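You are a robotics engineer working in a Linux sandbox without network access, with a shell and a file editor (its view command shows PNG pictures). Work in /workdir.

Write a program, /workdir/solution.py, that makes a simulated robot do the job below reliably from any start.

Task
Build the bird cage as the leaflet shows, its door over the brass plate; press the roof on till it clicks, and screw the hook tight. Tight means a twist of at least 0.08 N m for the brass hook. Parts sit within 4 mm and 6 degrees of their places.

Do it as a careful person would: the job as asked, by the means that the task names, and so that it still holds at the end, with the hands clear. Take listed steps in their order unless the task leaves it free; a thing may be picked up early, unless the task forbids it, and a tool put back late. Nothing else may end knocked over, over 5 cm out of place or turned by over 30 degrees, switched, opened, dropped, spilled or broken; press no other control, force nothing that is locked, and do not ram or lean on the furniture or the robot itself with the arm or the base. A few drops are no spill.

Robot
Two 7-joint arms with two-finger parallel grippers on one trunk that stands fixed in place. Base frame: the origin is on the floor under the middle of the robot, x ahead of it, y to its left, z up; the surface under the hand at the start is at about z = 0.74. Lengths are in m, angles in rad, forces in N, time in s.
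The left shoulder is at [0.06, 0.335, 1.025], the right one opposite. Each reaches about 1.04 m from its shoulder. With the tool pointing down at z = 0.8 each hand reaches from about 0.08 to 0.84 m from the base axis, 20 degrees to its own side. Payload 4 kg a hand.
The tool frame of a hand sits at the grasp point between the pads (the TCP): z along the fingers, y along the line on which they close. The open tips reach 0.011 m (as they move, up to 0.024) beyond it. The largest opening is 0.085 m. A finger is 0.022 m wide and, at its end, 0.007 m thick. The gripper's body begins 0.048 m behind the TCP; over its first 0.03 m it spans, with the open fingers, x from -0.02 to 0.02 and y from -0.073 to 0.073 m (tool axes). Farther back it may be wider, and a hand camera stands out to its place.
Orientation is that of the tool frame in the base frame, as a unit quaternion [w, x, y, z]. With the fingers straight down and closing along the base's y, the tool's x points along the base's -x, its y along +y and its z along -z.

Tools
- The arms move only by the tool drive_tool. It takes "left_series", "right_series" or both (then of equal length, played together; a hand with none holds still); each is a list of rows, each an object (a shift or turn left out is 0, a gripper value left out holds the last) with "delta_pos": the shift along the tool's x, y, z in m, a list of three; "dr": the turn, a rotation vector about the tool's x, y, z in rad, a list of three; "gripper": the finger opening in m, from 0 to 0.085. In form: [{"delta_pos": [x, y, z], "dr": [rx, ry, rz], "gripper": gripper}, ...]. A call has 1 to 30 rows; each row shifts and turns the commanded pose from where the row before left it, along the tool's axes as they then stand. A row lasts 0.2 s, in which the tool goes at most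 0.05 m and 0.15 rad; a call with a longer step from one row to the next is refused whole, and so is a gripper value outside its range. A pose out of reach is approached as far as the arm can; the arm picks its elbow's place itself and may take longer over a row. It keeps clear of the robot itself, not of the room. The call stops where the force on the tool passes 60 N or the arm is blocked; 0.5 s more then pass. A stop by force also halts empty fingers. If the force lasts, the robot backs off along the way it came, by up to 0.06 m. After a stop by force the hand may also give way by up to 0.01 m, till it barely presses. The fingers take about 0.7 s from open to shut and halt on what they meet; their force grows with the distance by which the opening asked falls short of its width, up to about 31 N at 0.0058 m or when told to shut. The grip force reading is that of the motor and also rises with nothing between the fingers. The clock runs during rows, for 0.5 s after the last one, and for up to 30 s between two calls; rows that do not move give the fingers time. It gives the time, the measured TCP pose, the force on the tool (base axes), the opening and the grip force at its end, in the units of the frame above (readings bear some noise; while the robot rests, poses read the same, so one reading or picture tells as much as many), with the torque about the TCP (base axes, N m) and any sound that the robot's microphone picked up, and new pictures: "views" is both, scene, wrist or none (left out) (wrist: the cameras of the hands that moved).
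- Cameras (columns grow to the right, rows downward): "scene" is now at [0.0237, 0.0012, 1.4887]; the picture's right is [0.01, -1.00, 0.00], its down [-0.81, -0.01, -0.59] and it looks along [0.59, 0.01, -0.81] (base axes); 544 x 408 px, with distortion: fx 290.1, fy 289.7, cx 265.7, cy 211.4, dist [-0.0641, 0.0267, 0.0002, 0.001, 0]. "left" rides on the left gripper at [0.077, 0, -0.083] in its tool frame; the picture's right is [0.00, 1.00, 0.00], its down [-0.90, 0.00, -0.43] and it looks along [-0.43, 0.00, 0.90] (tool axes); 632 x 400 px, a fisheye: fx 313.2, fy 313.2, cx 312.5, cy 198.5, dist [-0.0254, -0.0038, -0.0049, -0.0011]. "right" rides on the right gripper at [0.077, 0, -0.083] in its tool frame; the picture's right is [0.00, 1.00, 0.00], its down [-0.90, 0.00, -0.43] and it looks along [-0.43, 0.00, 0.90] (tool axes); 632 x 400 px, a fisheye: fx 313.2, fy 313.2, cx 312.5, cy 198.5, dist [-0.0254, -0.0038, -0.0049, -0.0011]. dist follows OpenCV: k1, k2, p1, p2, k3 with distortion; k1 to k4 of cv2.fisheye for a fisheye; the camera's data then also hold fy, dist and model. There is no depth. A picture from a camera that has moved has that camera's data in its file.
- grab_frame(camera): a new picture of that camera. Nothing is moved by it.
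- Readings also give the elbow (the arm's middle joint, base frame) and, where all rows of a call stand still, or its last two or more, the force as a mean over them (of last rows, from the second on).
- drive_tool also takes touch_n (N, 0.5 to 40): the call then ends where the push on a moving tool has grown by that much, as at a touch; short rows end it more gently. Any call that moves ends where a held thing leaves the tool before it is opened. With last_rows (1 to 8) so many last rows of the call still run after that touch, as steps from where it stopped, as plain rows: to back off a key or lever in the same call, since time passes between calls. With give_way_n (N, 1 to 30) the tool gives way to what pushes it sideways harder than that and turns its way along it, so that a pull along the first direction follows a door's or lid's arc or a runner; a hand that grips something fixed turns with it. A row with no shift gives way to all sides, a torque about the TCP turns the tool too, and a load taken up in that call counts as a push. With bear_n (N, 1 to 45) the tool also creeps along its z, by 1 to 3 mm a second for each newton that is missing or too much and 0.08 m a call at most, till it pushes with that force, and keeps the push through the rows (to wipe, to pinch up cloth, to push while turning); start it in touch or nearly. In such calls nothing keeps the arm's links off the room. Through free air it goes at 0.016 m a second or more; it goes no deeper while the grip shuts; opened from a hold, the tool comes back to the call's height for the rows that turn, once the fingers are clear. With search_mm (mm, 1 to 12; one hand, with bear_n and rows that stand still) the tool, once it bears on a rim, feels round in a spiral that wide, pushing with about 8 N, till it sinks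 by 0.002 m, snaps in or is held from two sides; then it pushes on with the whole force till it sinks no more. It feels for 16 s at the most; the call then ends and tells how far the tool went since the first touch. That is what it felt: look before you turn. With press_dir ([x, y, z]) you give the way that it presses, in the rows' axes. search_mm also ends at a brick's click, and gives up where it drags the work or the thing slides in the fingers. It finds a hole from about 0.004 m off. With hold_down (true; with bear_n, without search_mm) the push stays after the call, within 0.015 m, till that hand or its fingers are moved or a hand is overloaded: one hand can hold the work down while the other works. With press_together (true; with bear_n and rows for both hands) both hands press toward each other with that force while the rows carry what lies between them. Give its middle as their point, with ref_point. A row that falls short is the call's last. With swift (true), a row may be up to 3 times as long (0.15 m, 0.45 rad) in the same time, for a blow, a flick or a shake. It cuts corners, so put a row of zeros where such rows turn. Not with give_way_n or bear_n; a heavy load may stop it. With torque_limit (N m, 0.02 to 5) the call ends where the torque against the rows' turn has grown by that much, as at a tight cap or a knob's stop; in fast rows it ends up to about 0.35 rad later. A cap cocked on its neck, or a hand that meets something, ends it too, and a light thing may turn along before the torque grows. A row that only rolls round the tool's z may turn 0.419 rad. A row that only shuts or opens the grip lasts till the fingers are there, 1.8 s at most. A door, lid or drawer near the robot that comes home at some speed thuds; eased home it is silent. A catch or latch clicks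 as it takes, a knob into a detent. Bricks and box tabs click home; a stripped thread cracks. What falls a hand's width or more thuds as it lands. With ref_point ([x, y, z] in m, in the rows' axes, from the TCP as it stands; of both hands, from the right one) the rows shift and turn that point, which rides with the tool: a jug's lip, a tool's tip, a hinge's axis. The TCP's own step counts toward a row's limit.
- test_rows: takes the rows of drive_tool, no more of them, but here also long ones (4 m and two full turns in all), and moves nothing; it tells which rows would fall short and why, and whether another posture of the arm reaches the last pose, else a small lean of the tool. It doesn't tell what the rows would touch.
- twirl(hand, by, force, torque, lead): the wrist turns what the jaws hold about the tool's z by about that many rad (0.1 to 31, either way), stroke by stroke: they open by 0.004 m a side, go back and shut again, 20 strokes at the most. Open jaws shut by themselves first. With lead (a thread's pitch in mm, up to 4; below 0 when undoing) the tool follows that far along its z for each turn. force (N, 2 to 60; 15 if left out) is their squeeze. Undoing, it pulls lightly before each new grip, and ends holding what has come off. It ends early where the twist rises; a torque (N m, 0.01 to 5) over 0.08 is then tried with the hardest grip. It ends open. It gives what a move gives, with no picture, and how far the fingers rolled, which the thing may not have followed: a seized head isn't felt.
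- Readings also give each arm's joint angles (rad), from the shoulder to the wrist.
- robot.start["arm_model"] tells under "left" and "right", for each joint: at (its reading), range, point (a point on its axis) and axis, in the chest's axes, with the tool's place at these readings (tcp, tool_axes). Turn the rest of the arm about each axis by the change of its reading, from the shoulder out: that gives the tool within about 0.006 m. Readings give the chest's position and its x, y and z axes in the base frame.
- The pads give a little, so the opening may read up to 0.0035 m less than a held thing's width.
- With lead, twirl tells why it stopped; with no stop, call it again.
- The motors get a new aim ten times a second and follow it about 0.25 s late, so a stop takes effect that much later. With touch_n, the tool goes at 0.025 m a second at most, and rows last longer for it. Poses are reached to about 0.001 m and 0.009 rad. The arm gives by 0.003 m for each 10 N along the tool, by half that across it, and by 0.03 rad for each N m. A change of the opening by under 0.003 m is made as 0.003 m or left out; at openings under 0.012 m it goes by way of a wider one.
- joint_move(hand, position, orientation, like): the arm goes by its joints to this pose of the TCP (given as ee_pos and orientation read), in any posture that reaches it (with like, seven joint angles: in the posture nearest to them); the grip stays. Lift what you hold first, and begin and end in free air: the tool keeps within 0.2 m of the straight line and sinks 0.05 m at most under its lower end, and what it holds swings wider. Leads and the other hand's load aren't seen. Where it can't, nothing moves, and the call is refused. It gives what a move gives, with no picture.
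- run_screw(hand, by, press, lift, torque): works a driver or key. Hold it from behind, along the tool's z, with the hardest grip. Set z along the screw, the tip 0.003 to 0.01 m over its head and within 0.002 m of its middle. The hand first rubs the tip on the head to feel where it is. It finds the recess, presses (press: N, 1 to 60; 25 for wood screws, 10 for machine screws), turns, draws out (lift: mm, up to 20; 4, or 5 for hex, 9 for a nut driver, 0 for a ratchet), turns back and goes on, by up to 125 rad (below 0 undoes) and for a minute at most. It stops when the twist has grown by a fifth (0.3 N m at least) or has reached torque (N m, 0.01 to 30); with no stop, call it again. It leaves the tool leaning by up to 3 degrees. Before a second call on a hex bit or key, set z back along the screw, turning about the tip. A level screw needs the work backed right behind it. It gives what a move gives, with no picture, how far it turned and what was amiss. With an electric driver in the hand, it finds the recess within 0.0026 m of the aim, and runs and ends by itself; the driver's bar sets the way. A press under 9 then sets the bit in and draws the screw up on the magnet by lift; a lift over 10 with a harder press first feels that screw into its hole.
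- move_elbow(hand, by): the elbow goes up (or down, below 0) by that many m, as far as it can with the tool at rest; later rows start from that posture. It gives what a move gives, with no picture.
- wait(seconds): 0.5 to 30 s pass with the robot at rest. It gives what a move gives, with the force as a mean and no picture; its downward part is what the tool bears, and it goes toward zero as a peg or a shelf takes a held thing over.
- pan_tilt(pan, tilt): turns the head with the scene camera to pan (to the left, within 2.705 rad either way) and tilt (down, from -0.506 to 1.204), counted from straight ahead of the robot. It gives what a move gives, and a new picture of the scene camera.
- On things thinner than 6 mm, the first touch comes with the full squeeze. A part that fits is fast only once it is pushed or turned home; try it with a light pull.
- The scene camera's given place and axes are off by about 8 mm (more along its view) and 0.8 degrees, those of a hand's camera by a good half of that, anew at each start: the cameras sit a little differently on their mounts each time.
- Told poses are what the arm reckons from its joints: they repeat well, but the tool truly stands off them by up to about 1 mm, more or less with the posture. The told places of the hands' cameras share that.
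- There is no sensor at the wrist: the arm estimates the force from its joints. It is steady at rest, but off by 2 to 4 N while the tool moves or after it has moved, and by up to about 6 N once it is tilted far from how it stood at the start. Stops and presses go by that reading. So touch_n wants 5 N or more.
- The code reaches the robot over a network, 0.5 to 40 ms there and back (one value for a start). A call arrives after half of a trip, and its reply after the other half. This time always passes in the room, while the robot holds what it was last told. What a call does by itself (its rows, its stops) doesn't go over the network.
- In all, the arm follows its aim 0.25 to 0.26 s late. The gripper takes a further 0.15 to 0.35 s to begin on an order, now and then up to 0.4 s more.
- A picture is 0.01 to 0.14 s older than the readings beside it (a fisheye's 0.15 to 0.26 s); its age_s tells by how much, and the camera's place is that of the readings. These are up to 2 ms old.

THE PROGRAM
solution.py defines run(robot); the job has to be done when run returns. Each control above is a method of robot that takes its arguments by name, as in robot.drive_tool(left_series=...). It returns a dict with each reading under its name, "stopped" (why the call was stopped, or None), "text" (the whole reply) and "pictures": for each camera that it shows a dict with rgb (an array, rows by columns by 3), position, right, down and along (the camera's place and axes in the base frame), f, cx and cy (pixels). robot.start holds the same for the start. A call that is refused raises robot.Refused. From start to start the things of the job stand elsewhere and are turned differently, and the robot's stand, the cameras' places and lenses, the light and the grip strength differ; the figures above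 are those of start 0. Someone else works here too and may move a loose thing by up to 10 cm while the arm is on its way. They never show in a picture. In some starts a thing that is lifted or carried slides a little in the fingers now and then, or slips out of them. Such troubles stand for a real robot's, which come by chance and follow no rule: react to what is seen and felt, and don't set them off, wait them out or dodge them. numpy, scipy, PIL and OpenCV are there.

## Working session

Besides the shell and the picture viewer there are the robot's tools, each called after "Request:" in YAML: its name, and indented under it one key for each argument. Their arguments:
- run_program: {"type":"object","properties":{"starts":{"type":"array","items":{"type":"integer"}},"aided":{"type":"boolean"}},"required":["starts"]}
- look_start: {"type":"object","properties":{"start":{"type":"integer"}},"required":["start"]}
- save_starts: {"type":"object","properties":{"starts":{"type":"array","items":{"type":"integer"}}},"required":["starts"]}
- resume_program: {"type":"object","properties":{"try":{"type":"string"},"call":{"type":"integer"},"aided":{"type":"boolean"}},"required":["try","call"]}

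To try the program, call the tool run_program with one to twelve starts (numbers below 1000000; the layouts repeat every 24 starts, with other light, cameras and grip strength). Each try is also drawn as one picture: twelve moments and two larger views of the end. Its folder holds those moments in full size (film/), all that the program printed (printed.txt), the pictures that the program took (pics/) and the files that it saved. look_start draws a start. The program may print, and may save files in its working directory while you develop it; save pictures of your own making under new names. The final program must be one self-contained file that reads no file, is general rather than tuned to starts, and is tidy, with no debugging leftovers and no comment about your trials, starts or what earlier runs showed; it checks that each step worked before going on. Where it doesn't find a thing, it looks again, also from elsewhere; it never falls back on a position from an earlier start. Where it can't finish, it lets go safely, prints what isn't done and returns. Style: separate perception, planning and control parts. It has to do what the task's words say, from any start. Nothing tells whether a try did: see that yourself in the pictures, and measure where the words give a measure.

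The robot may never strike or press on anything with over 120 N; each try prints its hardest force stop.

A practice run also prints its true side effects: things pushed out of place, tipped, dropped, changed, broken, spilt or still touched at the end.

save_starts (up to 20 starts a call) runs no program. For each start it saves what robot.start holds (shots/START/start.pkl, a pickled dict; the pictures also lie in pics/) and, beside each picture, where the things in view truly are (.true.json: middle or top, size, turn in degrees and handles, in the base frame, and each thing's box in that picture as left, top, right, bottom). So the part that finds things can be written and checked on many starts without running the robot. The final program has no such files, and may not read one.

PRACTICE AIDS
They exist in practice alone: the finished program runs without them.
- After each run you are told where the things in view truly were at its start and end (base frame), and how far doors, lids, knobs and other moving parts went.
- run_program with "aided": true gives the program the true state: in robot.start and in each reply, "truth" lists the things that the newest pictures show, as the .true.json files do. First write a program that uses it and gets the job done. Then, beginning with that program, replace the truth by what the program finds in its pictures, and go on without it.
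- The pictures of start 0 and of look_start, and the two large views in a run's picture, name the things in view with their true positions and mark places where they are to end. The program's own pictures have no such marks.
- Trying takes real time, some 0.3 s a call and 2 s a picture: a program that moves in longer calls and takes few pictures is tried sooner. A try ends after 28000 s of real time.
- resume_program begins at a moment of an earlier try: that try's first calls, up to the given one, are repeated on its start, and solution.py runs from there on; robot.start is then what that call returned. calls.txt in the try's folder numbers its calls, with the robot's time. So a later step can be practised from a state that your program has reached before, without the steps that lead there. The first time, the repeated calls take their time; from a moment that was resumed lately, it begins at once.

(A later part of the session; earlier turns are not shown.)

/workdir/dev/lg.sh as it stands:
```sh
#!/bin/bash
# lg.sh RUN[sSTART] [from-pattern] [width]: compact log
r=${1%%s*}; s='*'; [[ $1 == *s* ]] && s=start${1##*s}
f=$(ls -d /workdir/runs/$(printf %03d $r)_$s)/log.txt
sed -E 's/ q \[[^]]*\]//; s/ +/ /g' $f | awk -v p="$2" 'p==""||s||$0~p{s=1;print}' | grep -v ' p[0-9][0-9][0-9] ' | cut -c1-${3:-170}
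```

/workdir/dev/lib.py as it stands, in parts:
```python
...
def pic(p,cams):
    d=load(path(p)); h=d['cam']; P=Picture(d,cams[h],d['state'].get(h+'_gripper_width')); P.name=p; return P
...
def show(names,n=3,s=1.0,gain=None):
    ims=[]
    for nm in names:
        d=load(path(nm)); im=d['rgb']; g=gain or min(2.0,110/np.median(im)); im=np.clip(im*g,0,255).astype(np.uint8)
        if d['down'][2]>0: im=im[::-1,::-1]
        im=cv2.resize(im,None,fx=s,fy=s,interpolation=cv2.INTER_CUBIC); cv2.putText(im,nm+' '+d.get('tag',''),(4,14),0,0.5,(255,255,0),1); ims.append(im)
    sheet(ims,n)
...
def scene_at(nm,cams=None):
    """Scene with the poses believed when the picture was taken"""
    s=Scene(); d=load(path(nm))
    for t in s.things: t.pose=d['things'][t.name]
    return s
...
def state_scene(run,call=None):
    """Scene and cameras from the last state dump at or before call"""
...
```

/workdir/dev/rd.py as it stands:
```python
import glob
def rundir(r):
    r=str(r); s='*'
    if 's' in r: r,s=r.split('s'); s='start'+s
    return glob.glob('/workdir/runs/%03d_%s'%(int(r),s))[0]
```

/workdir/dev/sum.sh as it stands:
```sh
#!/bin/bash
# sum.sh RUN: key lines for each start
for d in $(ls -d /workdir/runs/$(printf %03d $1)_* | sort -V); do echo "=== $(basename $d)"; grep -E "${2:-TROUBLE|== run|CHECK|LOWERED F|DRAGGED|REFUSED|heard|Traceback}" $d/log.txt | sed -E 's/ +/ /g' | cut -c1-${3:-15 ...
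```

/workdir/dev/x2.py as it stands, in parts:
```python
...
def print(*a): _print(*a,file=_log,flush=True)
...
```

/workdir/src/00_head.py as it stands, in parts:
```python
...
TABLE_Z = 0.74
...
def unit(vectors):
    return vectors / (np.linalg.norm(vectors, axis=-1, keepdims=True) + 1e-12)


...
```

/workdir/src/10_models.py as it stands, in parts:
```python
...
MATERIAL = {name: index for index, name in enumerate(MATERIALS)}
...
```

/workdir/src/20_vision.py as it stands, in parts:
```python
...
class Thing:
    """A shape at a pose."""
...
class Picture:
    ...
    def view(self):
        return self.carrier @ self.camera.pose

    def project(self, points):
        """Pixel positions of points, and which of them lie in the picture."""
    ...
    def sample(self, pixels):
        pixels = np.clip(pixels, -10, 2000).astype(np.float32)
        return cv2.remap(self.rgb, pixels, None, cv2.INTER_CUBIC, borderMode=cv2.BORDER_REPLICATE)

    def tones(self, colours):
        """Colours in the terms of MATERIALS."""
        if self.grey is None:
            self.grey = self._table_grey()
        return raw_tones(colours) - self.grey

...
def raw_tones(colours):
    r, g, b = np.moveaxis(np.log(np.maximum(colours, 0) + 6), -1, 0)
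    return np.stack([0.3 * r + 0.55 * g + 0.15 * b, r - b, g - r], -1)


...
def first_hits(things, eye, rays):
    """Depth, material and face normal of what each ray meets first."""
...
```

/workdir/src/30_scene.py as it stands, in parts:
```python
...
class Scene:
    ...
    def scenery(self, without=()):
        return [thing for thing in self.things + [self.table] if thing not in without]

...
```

Request:
run_program:
  starts: [2,3,4,6,7,9,10,11]
  aided: true

```text
start 2: the program ran to its end; ended at 1456 s after 655 calls; force stops 0; side effects: none; picture: runs/033_start2/film.png
truly, at the start (base frame, m): side grille middle [0.713, 0.21, 0.832], turned -91.0 degrees; side grille middle [0.768, 0.209, 0.832], turned -91.0 degrees; back grille middle [0.837, 0.207, 0.832], turned -91.0 degrees; front grille middle [0.652, 0.211, 0.832], turned -91.0 degrees; sliding door middle [0.503, -0.381, 0.794], turned -85.0 degrees; floor pan middle [0.533, 0.192, 0.751], turned -93.0 degrees; wooden perch middle [0.539, 0.378, 0.772], turned -66.0 degrees; seed cup middle [0.542, -0.197, 0.755], turned -92.0 degrees; seed cup middle [0.461, -0.15, 0.755], turned -70.0 degrees; cage roof middle [0.701, -0.264, 0.771], turned -90.0 degrees; brass hook middle [0.518, -0.45, 0.79], turned 5.0 degrees; cage frame middle [0.615, -0.02, 0.834], turned -90.0 degrees; door holder middle [0.514, -0.405, 0.761], turned -85.0 degrees
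truly, at the end (base frame, m): side grille middle [0.616, -0.107, 0.844], turned 1.0 degrees; side grille middle [0.613, 0.069, 0.844], turned -179.0 degrees; back grille middle [0.688, -0.018, 0.844], turned 91.0 degrees; front grille middle [0.514, -0.02, 0.844], turned -89.0 degrees; sliding door middle [0.504, -0.02, 0.822], turned -90.0 degrees; floor pan middle [0.615, -0.018, 0.769], turned -89.0 degrees; wooden perch middle [0.614, -0.019, 0.846], turned -89.0 degrees; seed cup middle [0.684, -0.061, 0.857], turned 148.0 degrees; seed cup middle [0.683, 0.024, 0.857], turned -159.0 degrees; cage roof middle [0.614, -0.019, 0.952], turned -89.0 degrees; brass hook middle [0.614, -0.019, 1.004], turned 3.0 degrees; door holder middle [0.514, -0.405, 0.761], turned -85.0 degrees; perch holder middle [0.539, 0.378, 0.757], turned -66.0 degrees
The floor pan is in place.
The first side grille is in place.
The second side grille is in place.
The back grille is in place.
The first seed cup is in place.
The second seed cup is in place.
The perch is in place.
The front grille is in place.
The sliding door is in place.
The roof is in place.
The hook is in place.
The cage is built, the roof has clicked and the hook is tight.

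start 3: the program ran to its end; ended at 384 s after 139 calls; force stops 0; side effects: none; picture: runs/033_start3/film.png
truly, at the start (base frame, m): side grille middle [0.752, 0.228, 0.832], turned -83.0 degrees; side grille middle [0.806, 0.235, 0.832], turned -83.0 degrees; back grille middle [0.874, 0.243, 0.832], turned -83.0 degrees; front grille middle [0.69, 0.221, 0.832], turned -83.0 degrees; sliding door middle [0.49, -0.328, 0.794], turned -97.0 degrees; floor pan middle [0.545, 0.191, 0.751], turned -80.0 degrees; wooden perch middle [0.506, 0.38, 0.772], turned -74.0 degrees; seed cup middle [0.538, -0.191, 0.755], turned -88.0 degrees; seed cup middle [0.466, -0.14, 0.755], turned -93.0 degrees; cage roof middle [0.722, -0.27, 0.771], turned -97.0 degrees; brass hook middle [0.491, -0.399, 0.79], turned -7.0 degrees; door holder middle [0.496, -0.354, 0.761], turned -97.0 degrees; cage frame middle [0.615, -0.02, 0.834], turned -90.0 degrees; perch holder middle [0.506, 0.38, 0.757], turned -74.0 degrees
truly, at the end (base frame, m): side grille middle [0.752, 0.228, 0.832], turned -83.0 degrees; side grille middle [0.806, 0.235, 0.832], turned -83.0 degrees; back grille middle [0.874, 0.243, 0.832], turned -83.0 degrees; front grille middle [0.69, 0.221, 0.832], turned -83.0 degrees; sliding door middle [0.49, -0.328, 0.794], turned -97.0 degrees; floor pan middle [0.614, -0.021, 0.769], turned -90.0 degrees; wooden perch middle [0.506, 0.38, 0.772], turned -74.0 degrees; seed cup middle [0.538, -0.191, 0.755], turned -88.0 degrees; seed cup middle [0.466, -0.14, 0.755], turned -93.0 degrees; cage roof middle [0.722, -0.27, 0.771], turned -97.0 degrees; brass hook middle [0.491, -0.399, 0.79], turned -7.0 degrees; door holder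 middle [0.496, -0.354, 0.761], turned -97.0 degrees; perch holder middle [0.506, 0.38, 0.757], turned -74.0 degrees
The floor pan is in place.
Trouble: the first side grille is not where it was.
Not done: first side grille, second side grille, back grille, first seed cup, second seed cup, perch, front grille, sliding door, roof, hook.

start 4: the program ran to its end; ended at 1467 s after 651 calls; force stops 0; side effects: none; picture: runs/033_start4/film.png
truly, at the start (base frame, m): side grille middle [0.767, 0.283, 0.832], turned -108.0 degrees; side grille middle [0.819, 0.266, 0.832], turned -108.0 degrees; back grille middle [0.884, 0.246, 0.832], turned -108.0 degrees; front grille middle [0.708, 0.302, 0.832], turned -108.0 degrees; sliding door middle [0.465, -0.344, 0.794], turned -94.0 degrees; floor pan middle [0.532, 0.179, 0.751], turned -90.0 degrees; wooden perch middle [0.514, 0.388, 0.772], turned -101.0 degrees; seed cup middle [0.468, -0.116, 0.755], turned -91.0 degrees; seed cup middle [0.481, -0.211, 0.755], turned -68.0 degrees; cage roof middle [0.703, -0.267, 0.771], turned -82.0 degrees; brass hook middle [0.47, -0.414, 0.79], turned -4.0 degrees; cage frame middle [0.615, -0.02, 0.834], turned -90.0 degrees; door holder middle [0.473, -0.369, 0.761], turned -94.0 degrees; perch holder middle [0.514, 0.388, 0.757], turned -101.0 degrees
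truly, at the end (base frame, m): side grille middle [0.615, -0.107, 0.844], turned 0.0 degrees; side grille middle [0.614, 0.068, 0.844], turned -180.0 degrees; back grille middle [0.689, -0.019, 0.844], turned 90.0 degrees; front grille middle [0.514, -0.019, 0.844], turned -90.0 degrees; sliding door middle [0.504, -0.019, 0.822], turned -90.0 degrees; floor pan middle [0.615, -0.018, 0.769], turned -90.0 degrees; wooden perch middle [0.615, -0.018, 0.846], turned -89.0 degrees; seed cup middle [0.684, 0.024, 0.857], turned -59.0 degrees; seed cup middle [0.685, -0.063, 0.857], turned -36.0 degrees; cage roof middle [0.614, -0.019, 0.952], turned -90.0 degrees; brass hook middle [0.614, -0.019, 1.004], turned 3.0 degrees; door holder middle [0.472, -0.369, 0.761], turned -94.0 degrees; perch holder middle [0.514, 0.388, 0.757], turned -101.0 degrees
The floor pan is in place.
The first side grille is in place.
The second side grille is in place.
The back grille is in place.
The first seed cup is in place.
The second seed cup is in place.
The perch is in place.
The front grille is in place.
The sliding door is in place.
The roof is in place.
The hook is in place.
The cage is built, the roof has clicked and the hook is tight.

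start 6: the program ran to its end; ended at 1451 s after 653 calls; force stops 0; side effects: none; picture: runs/033_start6/film.png
truly, at the start (base frame, m): side grille middle [0.733, 0.233, 0.832], turned -101.0 degrees; side grille middle [0.787, 0.222, 0.832], turned -101.0 degrees; back grille middle [0.854, 0.209, 0.832], turned -101.0 degrees; front grille middle [0.673, 0.245, 0.832], turned -101.0 degrees; sliding door middle [0.535, -0.385, 0.794], turned -92.0 degrees; floor pan middle [0.55, 0.19, 0.751], turned -90.0 degrees; wooden perch middle [0.539, 0.373, 0.772], turned -108.0 degrees; seed cup middle [0.46, -0.158, 0.755], turned -93.0 degrees; seed cup middle [0.552, -0.244, 0.755], turned -124.0 degrees; cage roof middle [0.72, -0.292, 0.771], turned -89.0 degrees; brass hook middle [0.541, -0.456, 0.79], turned -2.0 degrees; door holder middle [0.543, -0.411, 0.761], turned -92.0 degrees; cage frame middle [0.615, -0.02, 0.834], turned -90.0 degrees
truly, at the end (base frame, m): side grille middle [0.615, -0.108, 0.844], turned 0.0 degrees; side grille middle [0.614, 0.068, 0.844], turned -180.0 degrees; back grille middle [0.689, -0.019, 0.844], turned 90.0 degrees; front grille middle [0.515, -0.02, 0.844], turned -90.0 degrees; sliding door middle [0.505, -0.02, 0.822], turned -91.0 degrees; floor pan middle [0.614, -0.019, 0.769], turned -90.0 degrees; wooden perch middle [0.615, -0.019, 0.846], turned -89.0 degrees; seed cup middle [0.685, -0.063, 0.857], turned -64.0 degrees; seed cup middle [0.684, 0.024, 0.857], turned -84.0 degrees; cage roof middle [0.615, -0.02, 0.952], turned -90.0 degrees; brass hook middle [0.615, -0.02, 1.004], turned 1.0 degrees; perch holder middle [0.539, 0.373, 0.757], turned -108.0 degrees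; door holder middle [0.543, -0.41, 0.761], turned -92.0 degrees
The floor pan is in place.
The first side grille is in place.
The second side grille is in place.
The back grille is in place.
The first seed cup is in place.
The second seed cup is in place.
The perch is in place.
The front grille is in place.
The sliding door is in place.
The roof is in place.
The hook is in place.
The cage is built, the roof has clicked and the hook is tight.

start 7: the program ran to its end; ended at 397 s after 140 calls; force stops 0; side effects: none; picture: runs/033_start7/film.png
truly, at the start (base frame, m): side grille middle [0.723, 0.251, 0.832], turned -98.0 degrees; side grille middle [0.777, 0.243, 0.832], turned -98.0 degrees; back grille middle [0.845, 0.234, 0.832], turned -98.0 degrees; front grille middle [0.662, 0.259, 0.832], turned -98.0 degrees; sliding door middle [0.462, -0.252, 0.794], turned -96.0 degrees; floor pan middle [0.536, 0.187, 0.751], turned -92.0 degrees; wooden perch middle [0.539, 0.392, 0.772], turned -89.0 degrees; seed cup middle [0.571, -0.176, 0.755], turned -92.0 degrees; seed cup middle [0.577, -0.281, 0.755], turned -85.0 degrees; cage roof middle [0.73, -0.27, 0.771], turned -86.0 degrees; brass hook middle [0.464, -0.322, 0.79], turned -6.0 degrees; door holder middle [0.468, -0.278, 0.761], turned -96.0 degrees; cage frame middle [0.615, -0.02, 0.834], turned -90.0 degrees; perch holder middle [0.539, 0.392, 0.757], turned -89.0 degrees
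truly, at the end (base frame, m): side grille middle [0.723, 0.251, 0.832], turned -98.0 degrees; side grille middle [0.777, 0.243, 0.832], turned -98.0 degrees; back grille middle [0.845, 0.234, 0.832], turned -98.0 degrees; front grille middle [0.662, 0.259, 0.832], turned -98.0 degrees; sliding door middle [0.462, -0.252, 0.794], turned -96.0 degrees; floor pan middle [0.614, -0.02, 0.769], turned -90.0 degrees; wooden perch middle [0.539, 0.392, 0.772], turned -89.0 degrees; seed cup middle [0.571, -0.176, 0.755], turned -92.0 degrees; seed cup middle [0.577, -0.281, 0.755], turned -85.0 degrees; cage roof middle [0.73, -0.27, 0.771], turned -86.0 degrees; brass hook middle [0.464, -0.322, 0.79], turned -6.0 degrees; door holder middle [0.468, -0.278, 0.761], turned -96.0 degrees; perch holder middle [0.539, 0.392, 0.757], turned -89.0 degrees
The floor pan is in place.
Trouble: the first side grille is not where it was.
Not done: first side grille, second side grille, back grille, first seed cup, second seed cup, perch, front grille, sliding door, roof, hook.

start 9: the program ran to its end; ended at 1431 s after 638 calls; force stops 0; side effects: none; picture: runs/033_start9/film.png
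truly, at the start (base frame, m): side grille middle [0.746, 0.266, 0.832], turned -63.0 degrees; side grille middle [0.796, 0.29, 0.832], turned -63.0 degrees; back grille middle [0.857, 0.321, 0.832], turned -63.0 degrees; front grille middle [0.691, 0.238, 0.832], turned -63.0 degrees; sliding door middle [0.466, -0.34, 0.794], turned -83.0 degrees; floor pan middle [0.526, 0.187, 0.751], turned -80.0 degrees; wooden perch middle [0.531, 0.378, 0.772], turned -70.0 degrees; seed cup middle [0.486, -0.167, 0.755], turned -68.0 degrees; seed cup middle [0.459, -0.24, 0.755], turned -93.0 degrees; cage roof middle [0.705, -0.288, 0.771], turned -88.0 degrees; brass hook middle [0.484, -0.408, 0.79], turned 7.0 degrees; door holder middle [0.478, -0.364, 0.761], turned -83.0 degrees; cage frame middle [0.615, -0.02, 0.834], turned -90.0 degrees
truly, at the end (base frame, m): side grille middle [0.615, -0.108, 0.844], turned 0.0 degrees; side grille middle [0.615, 0.068, 0.844], turned 180.0 degrees; back grille middle [0.69, -0.019, 0.844], turned 90.0 degrees; front grille middle [0.515, -0.02, 0.844], turned -90.0 degrees; sliding door middle [0.505, -0.02, 0.822], turned -90.0 degrees; floor pan middle [0.615, -0.019, 0.769], turned -90.0 degrees; wooden perch middle [0.615, -0.02, 0.846], turned -90.0 degrees; seed cup middle [0.685, -0.063, 0.857], turned 151.0 degrees; seed cup middle [0.685, 0.024, 0.857], turned 5.0 degrees; cage roof middle [0.615, -0.02, 0.952], turned -90.0 degrees; brass hook middle [0.615, -0.02, 1.004], turned 2.0 degrees; door holder middle [0.478, -0.364, 0.761], turned -83.0 degrees; perch holder middle [0.531, 0.378, 0.757], turned -70.0 degrees
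The floor pan is in place.
The first side grille is in place.
The second side grille is in place.
The back grille is in place.
The first seed cup is in place.
The second seed cup is in place.
The perch is in place.
The front grille is in place.
The sliding door is in place.
The roof is in place.
The hook is in place.
The cage is built, the roof has clicked and the hook is tight.

start 10: the program ran to its end; ended at 418 s after 148 calls; force stops 0; side effects: none; picture: runs/033_start10/film.png
truly, at the start (base frame, m): side grille middle [0.724, 0.259, 0.832], turned -83.0 degrees; side grille middle [0.778, 0.265, 0.832], turned -83.0 degrees; back grille middle [0.846, 0.273, 0.832], turned -83.0 degrees; front grille middle [0.662, 0.252, 0.832], turned -83.0 degrees; sliding door middle [0.509, -0.363, 0.794], turned -126.0 degrees; floor pan middle [0.532, 0.18, 0.751], turned -87.0 degrees; wooden perch middle [0.503, 0.368, 0.772], turned -66.0 degrees; seed cup middle [0.512, -0.167, 0.755], turned -108.0 degrees; seed cup middle [0.517, -0.278, 0.755], turned -63.0 degrees; cage roof middle [0.693, -0.291, 0.771], turned -92.0 degrees; brass hook middle [0.476, -0.425, 0.79], turned -36.0 degrees; door holder middle [0.502, -0.388, 0.761], turned -126.0 degrees; cage frame middle [0.615, -0.02, 0.834], turned -90.0 degrees
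truly, at the end (base frame, m): side grille middle [0.737, 0.185, 0.812], turned -84.0 degrees; side grille middle [0.78, 0.266, 0.832], turned -83.0 degrees; back grille middle [0.846, 0.273, 0.832], turned -83.0 degrees; front grille middle [0.662, 0.252, 0.832], turned -83.0 degrees; sliding door middle [0.509, -0.363, 0.794], turned -126.0 degrees; floor pan middle [0.614, -0.019, 0.769], turned -90.0 degrees; wooden perch middle [0.503, 0.368, 0.772], turned -66.0 degrees; seed cup middle [0.512, -0.167, 0.755], turned -108.0 degrees; seed cup middle [0.517, -0.278, 0.755], turned -63.0 degrees; cage roof middle [0.693, -0.291, 0.771], turned -92.0 degrees; brass hook middle [0.476, -0.425, 0.79], turned -36.0 degrees; door holder middle [0.502, -0.388, 0.761], turned -126.0 degrees; perch holder middle [0.503, 0.368, 0.757], turned -66.0 degrees
The floor pan is in place.
Trouble: the first side grille slipped out of the fingers.
Not done: first side grille, second side grille, back grille, first seed cup, second seed cup, perch, front grille, sliding door, roof, hook.

start 11: the program ran to its end; ended at 857 s after 398 calls; force stops 0; side effects: none; picture: runs/033_start11/film.png
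truly, at the start (base frame, m): side grille middle [0.732, 0.247, 0.832], turned -99.0 degrees; side grille middle [0.787, 0.239, 0.832], turned -99.0 degrees; back grille middle [0.854, 0.229, 0.832], turned -99.0 degrees; front grille middle [0.671, 0.257, 0.832], turned -99.0 degrees; sliding door middle [0.515, -0.345, 0.794], turned -99.0 degrees; floor pan middle [0.551, 0.183, 0.751], turned -84.0 degrees; wooden perch middle [0.485, 0.384, 0.772], turned -107.0 degrees; seed cup middle [0.463, -0.163, 0.755], turned -66.0 degrees; seed cup middle [0.564, -0.167, 0.755], turned -91.0 degrees; cage roof middle [0.716, -0.314, 0.771], turned -88.0 degrees; brass hook middle [0.513, -0.416, 0.79], turned -9.0 degrees; perch holder middle [0.485, 0.384, 0.757], turned -107.0 degrees; door holder middle [0.52, -0.371, 0.761], turned -99.0 degrees; cage frame middle [0.615, -0.02, 0.834], turned -90.0 degrees; grille holder middle [0.76, 0.243, 0.765], turned -99.0 degrees
truly, at the end (base frame, m): side grille middle [0.616, -0.108, 0.844], turned 0.0 degrees; side grille middle [0.615, 0.067, 0.844], turned 180.0 degrees; back grille middle [0.69, -0.021, 0.844], turned 90.0 degrees; front grille middle [0.668, 0.265, 0.832], turned -102.0 degrees; sliding door middle [0.515, -0.345, 0.794], turned -99.0 degrees; floor pan middle [0.616, -0.019, 0.769], turned -90.0 degrees; wooden perch middle [0.485, 0.384, 0.772], turned -107.0 degrees; seed cup middle [0.463, -0.163, 0.755], turned -66.0 degrees; seed cup middle [0.562, -0.151, 0.758], turned 40.0 degrees; cage roof middle [0.716, -0.314, 0.771], turned -88.0 degrees; brass hook middle [0.513, -0.416, 0.79], turned -9.0 degrees; perch holder middle [0.485, 0.384, 0.757], turned -107.0 degrees; door holder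 middle [0.52, -0.371, 0.761], turned -99.0 degrees
The floor pan is in place.
The first side grille is in place.
Trouble: the second side grille slipped out of the fingers.
The second side grille is in place.
The back grille is in place.
Trouble: the first seed cup slipped out of the fingers.
Not done: first seed cup, second seed cup, perch, front grille, sliding door, roof, hook.
```

```bash
cd /workdir; dev/lg.sh 33s3 '== run first side' 170 | head -60
```

```text
== run first side grille left cost 5.4
 #83 r drive 4 [0.4995, -0.2183, 0.9387] F [-0.6, -1.1, 0.9] [0.06, 0.05, 0.17] w 0.0853 ey -0.47 t 222.8
 #84 r drive 3 [0.4988, -0.2184, 1.0297] F [-1.9, -1.0, 0.0] [0.29, -0.07, -0.04] w 0.0853 ey -0.43 t 223.9
 #85 r joint 0 [0.33, -0.38, 1.1401] F [0.8, 0.7, -1.1] [-0.04, 0.0, -0.06] w 0.0853 ey -0.33 t 233.1
 #86 l drive 5 [0.5451, 0.0021, 1.0301] F [0.9, 1.3, 0.6] [-0.24, 0.22, -0.05] w 0.0109 ey 0.20 t 234.6
 #87 l joint 0 [0.7346, 0.2297, 1.03] F [0.8, 1.4, -0.8] [-0.34, -0.05, -0.16] w 0.0109 ey 0.38 t 237.0
 #88 l drive 1 [0.7345, 0.2296, 1.0298] F [1.0, 1.5, -0.6] [-0.31, -0.04, -0.17] w 0.0299 ey 0.38 t 238.1
 FIT grille rack:0.00 | grille rack [-1.7 2.4 0. 0. 0. -0.1] n 438
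TROUBLE the first side grille is not where it was #90
== look_around
 #91 l joint 0 [0.3294, 0.3802, 1.1403] F [-0.1, 1.5, 0.7] [-0.19, 0.03, -0.02] w 0.0299 ey 0.33 t 244.4
 #92 l drive 1 [0.3301, 0.3801, 1.1399] F [0.4, 0.1, 1.3] [-0.1, 0.09, 0.05] w 0.0853 ey 0.33 t 246.2
 #93 l joint 0 [0.4609, 0.2795, 1.0479] F [-0.3, 0.8, 1.9] [-0.21, 0.24, -0.27] w 0.0853 ey 0.34 t 249.6
 #96 l joint 0 [0.5981, 0.2498, 1.0766] F [0.1, 1.9, 0.9] [-0.24, 0.11, -0.42] w 0.0853 ey 0.32 t 252.1
 #99 l joint 0 [0.3296, 0.3802, 1.1401] F [0.9, 0.0, 0.9] [0.07, 0.13, -0.06] w 0.0853 ey 0.33 t 256.9
 #100 r drive 1 [0.33, -0.38, 1.1401] F [-1.2, -1.0, 0.2] [0.3, -0.2, 0.22] w 0.0853 ey -0.33 t 257.6
 #101 r joint 0 [0.4604, -0.2795, 1.0476] F [0.6, -1.2, -0.6] [0.15, 0.0, 0.12] w 0.0853 ey -0.34 t 261.1
 #104 r joint 0 [0.5976, -0.2497, 1.0772] F [-2.4, 0.0, 0.6] [0.04, -0.18, -0.05] w 0.0853 ey -0.32 t 263.7
 #107 r joint 0 [0.3301, -0.3803, 1.1407] F [1.3, 0.2, -0.7] [0.19, 0.25, 0.15] w 0.0853 ey -0.33 t 268.4
 FIND cage frame 0 (0.6143 -0.0196 0.7400 y-0.04 t0.00) 5.1s
 FIND roof 1 (0.7208 -0.2693 0.7400 y-7.08 t0.00) 4.0s
 FIND grille rack 0 (0.7800 0.2312 0.7400 y-83.18 t0.00) 14.1s
 FIND perch holder 1 (0.6947 -0.2818 0.7400 y-60.75 t0.00) 2.2s
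 FIND door holder 3 (0.4956 -0.3537 0.7400 y-96.75 t0.00) 2.8s
 FIND first seed cup 1 (0.5373 -0.1909 0.7400 y4.97 t0.00) 1.4s
 FIND second seed cup 1 (0.5370 -0.1907 0.7400 y5.55 t0.00) 1.4s
 #108 l drive 1 [0.33, 0.3801, 1.1399] F [-0.1, -0.1, 0.6] [0.0, 0.06, -0.16] w 0.0853 ey 0.33 t 299.2
 #109 l joint 0 [0.4589, 0.1295, 1.0672] F [0.4, 0.8, 1.0] [0.0, 0.19, -0.22] w 0.0853 ey 0.32 t 303.1
 #112 l joint 0 [0.5352, 0.3802, 1.0703] F [0.3, 0.3, 0.7] [-0.06, 0.18, -0.07] w 0.0853 ey 0.34 t 308.1
 #115 l joint 0 [0.3296, 0.3806, 1.1403] F [1.3, 0.6, 1.0] [0.08, 0.23, -0.16] w 0.0853 ey 0.33 t 312.2
 #116 r drive 1 [0.3302, -0.3803, 1.1404] F [-1.6, -1.5, 0.3] [0.54, -0.28, 0.17] w 0.0853 ey -0.33 t 312.9
 #117 r joint 0 [0.4592, -0.1291, 1.0677] F [-0.9, -0.6, -0.1] [0.29, -0.2, 0.05] w 0.0853 ey -0.32 t 316.8
 #120 r joint 0 [0.5351, -0.38, 1.0705] F [-1.1, 1.1, -0.7] [-0.09, -0.02, -0.04] w 0.0853 ey -0.34 t 321.9
 #123 r joint 0 [0.3296, -0.3798, 1.14] F [0.9, -0.3, -3.1] [0.18, -0.03, 0.09] w 0.0853 ey -0.33 t 326.0
 FIND cage frame 0 (0.6143 -0.0196 0.7400 y-0.04 t0.00) 8.2s
 FIND roof 1 (0.7213 -0.2693 0.7400 y-7.07 t0.00) 5.8s
 FIND grille rack 0 (0.7800 0.2312 0.7400 y-83.18 t0.00) 15.6s
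 FIND perch holder 1 (0.7087 -0.3143 0.7400 y-7.97 t0.00) 3.1s
 FIND door holder 3 (0.4953 -0.3537 0.7400 y-96.79 t0.00) 3.5s
 FIND first seed cup 1 (0.5365 -0.1906 0.7400 y2.60 t0.00) 2.5s
 FIND second seed cup 1 (0.5371 -0.1912 0.7400 y4.28 t0.00) 2.3s
 #124 l drive 1 [0.3299, 0.3802, 1.1403] F [0.5, -0.4, 0.9] [0.05, 0.15, -0.12] w 0.0853 ey 0.33 t 356.7
 #125 l joint 0 [0.4259, 0.2198, 1.0316] F [-0.1, 0.5, 0.8] [-0.01, 0.17, -0.02] w 0.0853 ey 0.35 t 359.9
 #128 l joint 0 [0.5268, 0.1599, 1.0527] F [1.6, 0.5, 1.8] [-0.23, 0.42, -0.24] w 0.0853 ey 0.28 t 364.1
 #131 l joint 0 [0.3301, 0.3801, 1.1398] F [1.4, 0.3, 1.1] [-0.1, 0.24, -0.15] w 0.0853 ey 0.33 t 369.8
 #132 r drive 1 [0.3298, -0.3797, 1.1399] F [-0.3, 0.3, -1.5] [0.06, -0.08, 0.05] w 0.0853 ey -0.33 t 370.5
 #133 r joint 0 [0.4263, -0.2198, 1.0317] F [0.0, -1.1, 1.7] [0.35, 0.07, 0.09] w 0.0853 ey -0.35 t 373.6
 #136 r joint 0 [0.5264, -0.1597, 1.0523] F [-0.5, -1.5, -1.0] [0.28, -0.28, 0.08] w 0.0853 ey -0.28 t 377.8
 #139 r joint 0 [0.3302, -0.3803, 1.1402] F [0.5, -0.5, -0.4] [0.24, 0.08, 0.07] w 0.0853 ey -0.33 t 383.5
 FIND cage frame 0 (0.6143 -0.0196 0.7400 y-0.04 t0.00) 10.0s
 FIND roof 1 (0.7215 -0.2688 0.7400 y-7.07 t0.00) 6.6s
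 FIND grille rack 0 (0.7800 0.2312 0.7400 y-83.18 t0.00) 17.7s
 FIND perch holder 1 (0.7149 -0.3086 0.7400 y-18.28 t0.00) 4.4s
 FIND door holder 3 (0.4952 -0.3534 0.7400 y-96.76 t0.00) 5.4s
 FIND first seed cup 1 (0.5348 -0.1906 0.7400 y2.59 t0.00) 3.5s
 FIND second seed cup 0 (0.5371 -0.1912 0.7400 y4.28 t0.00) 3.5s
TROUBLE not found: cage frame, first side grille #139
```

```bash
cd /workdir; dev/sum.sh 33 'LOWERED' | awk '/===/{printf "\n%s ",$2; next}{printf "%s", ($2=="True"?"T":"f")}'; echo; dev/sum.sh 33 'TROUBLE|left the tool' | grep -v refused
```

```text
033_start2 TTTTTTTTTTT
033_start3 T
033_start4 TTTTTTTTTTT
033_start6 TTTTTTTTTTT
033_start7 T
033_start9 TTTTTTTTTTT
033_start10 T
033_start11 TTfTT
=== 033_start2
=== 033_start3
TROUBLE the first side grille is not where it was #90
TROUBLE not found: cage frame, first side grille #139
=== 033_start4
=== 033_start6
=== 033_start7
TROUBLE the first side grille is not where it was #91
TROUBLE not found: cage frame, first side grille #140
=== 033_start9
=== 033_start10
 >> stopped in row 10 (left hand): the held thing left the tool; the commanded pose is now the measured one
TROUBLE the first side grille slipped out of the fingers #99
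TROUBLE not found: first side grille #148
=== 033_start11
 >> stopped in row 7 (left hand): the held thing left the tool; the commanded pose is now the measured one
TROUBLE the second side grille slipped out of the fingers #170
 >> stopped in row 9 (right hand): the held thing left the tool; the commanded pose is now the measured one
TROUBLE the first seed cup slipped out of the fingers #348
TROUBLE not found: first seed cup #398
```

```bash
cd /workdir; cat > dev/t1.py <<'E'
exec(open('/workdir/dev/lib.py').read())
for run in ['33s3','33s7']:
    s,cams=state_scene(run)
    for f in sorted(glob.glob(rundir(run)+'/p*.pkl'))[:26]:
        P=pic(f,cams)
        if P.data['cam']=='left': P.tones(np.zeros(3,np.float32)); print(run,f[-8:-4],P.data['tag'],P.grey,np.median(P.rgb))
show(['33s3/p%03d'%k for k in (12,13,15,17,19,21)],3,0.8)
E
python3 dev/t1.py; dev/lg.sh 33s3 '== run floor' 150 | grep FIT | head -20
```

```text
33s3 p000  [ 4.28 -0.27  0.11] 67.0
33s3 p001  [ 4.28 -0.26  0.11] 68.0
33s3 p004  [ 4.22 -0.25  0.11] 64.0
33s3 p005  [ 4.25 -0.24  0.11] 67.0
33s3 p006  [ 4.28 -0.25  0.11] 68.0
33s3 p010 run floor pan [ 4.37 -0.29  0.12] 61.0
33s3 p011 run floor pan [ 4.32 -0.29  0.12] 54.0
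33s3 p012 lift floor pan [ 4.33 -0.46  0.43] 56.0
33s3 p013 carry_over floor pan [ 4.13 -0.46  0.51] 50.0
33s3 p015 insert floor pan [ 4.09 -0.47  0.5 ] 47.0
33s3 p017 insert floor pan [ 4.25 -0.46  0.49] 55.0
33s3 p019 check floor pan [ 4.29 -0.46  0.48] 61.0
33s3 p021 run first side grille [ 4.   -0.47  0.59] 61.0
33s3 p022 around [ 4.09 -0.48  0.59] 72.0
33s3 p023 around [ 4.14 -0.5   0.6 ] 72.0
33s7 p000  [ 4.04 -0.37  0.16] 51.0
33s7 p001  [ 4.1  -0.35  0.16] 55.0
33s7 p004  [ 4.03 -0.34  0.16] 52.0
33s7 p005  [ 4.07 -0.33  0.16] 54.0
33s7 p006  [ 4.06 -0.34  0.16] 52.0
33s7 p010 run floor pan [ 4.15 -0.37  0.16] 52.0
33s7 p011 run floor pan [ 3.88 -0.37  0.16] 42.0
33s7 p012 lift floor pan [ 3.47 -0.42  0.31] 45.0
33s7 p013 carry_over floor pan [ 3.99 -0.56  0.56] 43.0
33s7 p015 insert floor pan [ 3.99 -0.57  0.56] 44.0
33s7 p017 insert floor pan [ 3.95 -0.57  0.57] 42.0
33s7 p019 check floor pan [ 3.93 -0.57  0.55] 42.0
33s7 p021 run first side grille [ 3.77 -0.58  0.68] 47.0
33s7 p022 around [ 3.86 -0.57  0.65] 55.0
33s7 p023 around [ 3.92 -0.59  0.66] 55.0
 FIT floor pan:0.80 | floor pan [1.1 0.4 0. 0. 0. 0. ] n 108
 FIT floor pan:0.59 | floor pan [-0.2 0.1 0. 0. 0. 0.1] n 104
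 FIT floor pan:0.29 | floor pan [-4.6 -0.3 2.3 -0.8 1.6 -0. ] n 64
 FIT floor pan:0.28 | floor pan [-4.1 -0. 5.7 1.3 0.9 0. ] n 67
 FIT floor pan:0.32 | floor pan [-4. 0.1 6.8 1.8 0.6 -0. ] n 64
 FIT cage frame:0.00/0.91 | cage frame [ 0.1 -0.4 0. 0. 0. -0. ] n 588
 FIT floor pan:0.17/0.87 cage frame:0.00/0.91 | floor pan [ 0.7 -1.3 0.7 0.5 -1.6 0.3] cage frame [0. 0. 0. 0. 0. 0.] n 793
 FIT cage frame:0.00/0.90 | cage frame [-0.2 -0.1 0. 0. 0. 0. ] n 478
 FIT floor pan:0.05/0.32 cage frame:0.00/0.90 | floor pan [ 4.4 0.7 -0.4 -0.7 -0.9 0. ] cage frame [0. 0. 0. 0. 0. 0.] n 631
 FIT floor pan:0.07/0.35 cage frame:0.00/0.90 | floor pan [ 4.4 0.6 -0.3 -0.7 -0.9 -0. ] cage frame [0. 0. 0. 0. 0. 0.] n 626
 FIT floor pan:0.07/0.35 cage frame:0.00/0.90 | floor pan [ 4.3 0.5 -0.1 -0.7 -0.8 -0. ] cage frame [0. 0. 0. 0. 0. 0.] n 652
 FIT cage frame:0.00/0.88 | cage frame [ 0.1 0.1 0. 0. 0. -0. ] n 487
 FIT floor pan:0.09/0.44 cage frame:0.00/0.88 | floor pan [ 0.3 0.4 -0.3 0.4 -0. -0. ] cage frame [0. 0. 0. 0. 0. 0.] n 653
 FIT floor pan:0.11/0.44 cage frame:0.00/0.88 | floor pan [ 0.4 0.5 -0.4 0.4 0. -0. ] cage frame [0. 0. 0. 0. 0. 0.] n 651
 FIT floor pan:0.10/0.46 cage frame:0.00/0.88 | floor pan [ 0.4 0.5 -0.5 0.3 0. -0. ] cage frame [0. 0. 0. 0. 0. 0.] n 650
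 FIT cage frame:0.00/0.85 | cage frame [-0. -0.1 0. 0. 0. 0. ] n 615
 FIT floor pan:0.19/0.62 cage frame:0.00/0.90 | floor pan [ 2.1 -0.5 -1.6 -0.2 0. -0.1] cage frame [0. 0. 0. 0. 0. 0.] n 769
 FIT grille rack:0.00 | grille rack [-1.7 2.4 0. 0. 0. -0.1] n 438
```

View /workdir/pics/v.png

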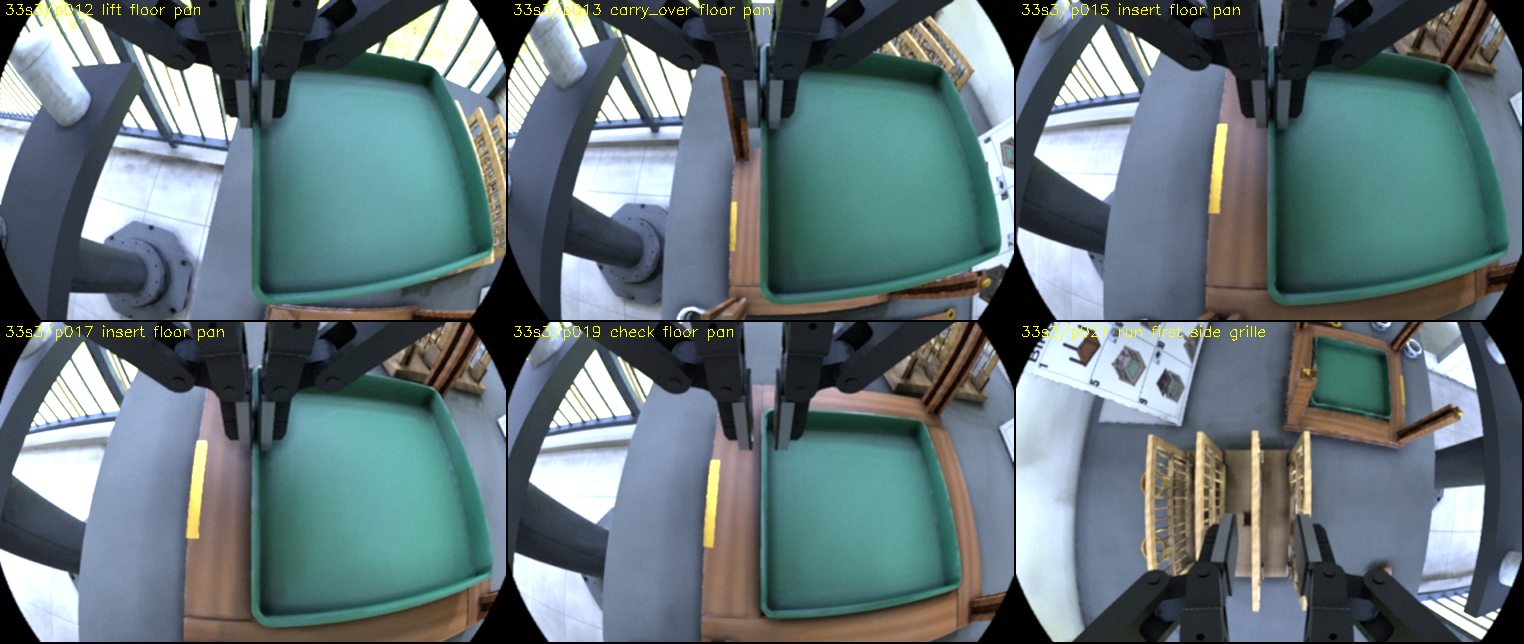

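```bash
cd /workdir; cat > dev/t1.py <<'E'
exec(open('/workdir/dev/lib.py').read())
x, y = np.meshgrid(np.arange(0.45, 0.95, 0.015), np.arange(-0.55, 0.52, 0.015)); pts=np.c_[x.ravel(),y.ravel(),np.full(x.size,TABLE_Z)]
for run in ['33s2','33s4','33s6','33s9']:
    s,cams=state_scene(run); R={'left':[],'right':[]}; first={}
    for f in sorted(glob.glob(rundir(run)+'/p*.pkl')):
        P=pic(f,cams); h=P.data['cam']
        if h not in first: P.tones(np.zeros(3,np.float32)); first[h]=P.grey
        if int(f[-7:-4])<10: continue
        sc=scene_at(f); px,ins=P.project(pts); eye=P.view[:3,3]
        m=first_hits(sc.scenery()+[Thing('h',P.pads,P.tool)],eye,unit(pts[ins]-eye))[1]; ok=m==MATERIAL['table']
        if ok.sum()>80: R[h].append(np.median(raw_tones(P.sample(px[ins][ok][None])[0]),0)-first[h])
    for h in R: print(run,h,first[h],len(R[h]),*[np.percentile(np.array(R[h])[:,k],[2,25,50,75,98]) for k in range(3)])
E
python3 dev/t1.py
```

```text
33s2 left [ 4.42 -0.15  0.1 ] 71 [-0.28 -0.18 -0.15 -0.07  0.05] [-0.01  0.01  0.02  0.02  0.06] [-0.02 -0.   -0.    0.    0.  ]
33s2 right [ 4.27 -0.14  0.1 ] 76 [-0.09 -0.03  0.02  0.07  0.15] [-0.    0.    0.01  0.02  0.04] [-0.02 -0.01 -0.01 -0.   -0.  ]
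33s4 left [ 4.11 -0.27  0.11] 71 [-0.18 -0.08 -0.02  0.05  0.15] [-0.02  0.01  0.02  0.03  0.04] [-0.01 -0.   -0.   -0.    0.  ]
33s4 right [ 4.17 -0.27  0.12] 75 [-0.14 -0.06  0.    0.04  0.16] [-0.01  0.    0.01  0.01  0.03] [-0.02 -0.01 -0.01 -0.    0.  ]
33s6 left [ 4.04 -0.22  0.08] 71 [-0.13 -0.05  0.01  0.08  0.15] [-0.01  0.02  0.03  0.04  0.07] [-0.03 -0.01 -0.01 -0.01  0.  ]
33s6 right [ 4.14 -0.41  0.21] 76 [-0.17 -0.1  -0.06 -0.01  0.08] [-0.01 -0.    0.01  0.02  0.04] [-0.02 -0.01 -0.01 -0.    0.  ]
33s9 left [ 4.36 -0.04  0.04] 69 [-0.1   0.01  0.06  0.14  0.28] [-0.01  0.    0.01  0.01  0.04] [-0.01 -0.   -0.   -0.    0.  ]
33s9 right [ 4.41 -0.04  0.05] 73 [-0.21 -0.11 -0.04  0.02  0.09] [-0.    0.    0.01  0.01  0.06] [-0.02 -0.01 -0.01 -0.    0.  ]
```

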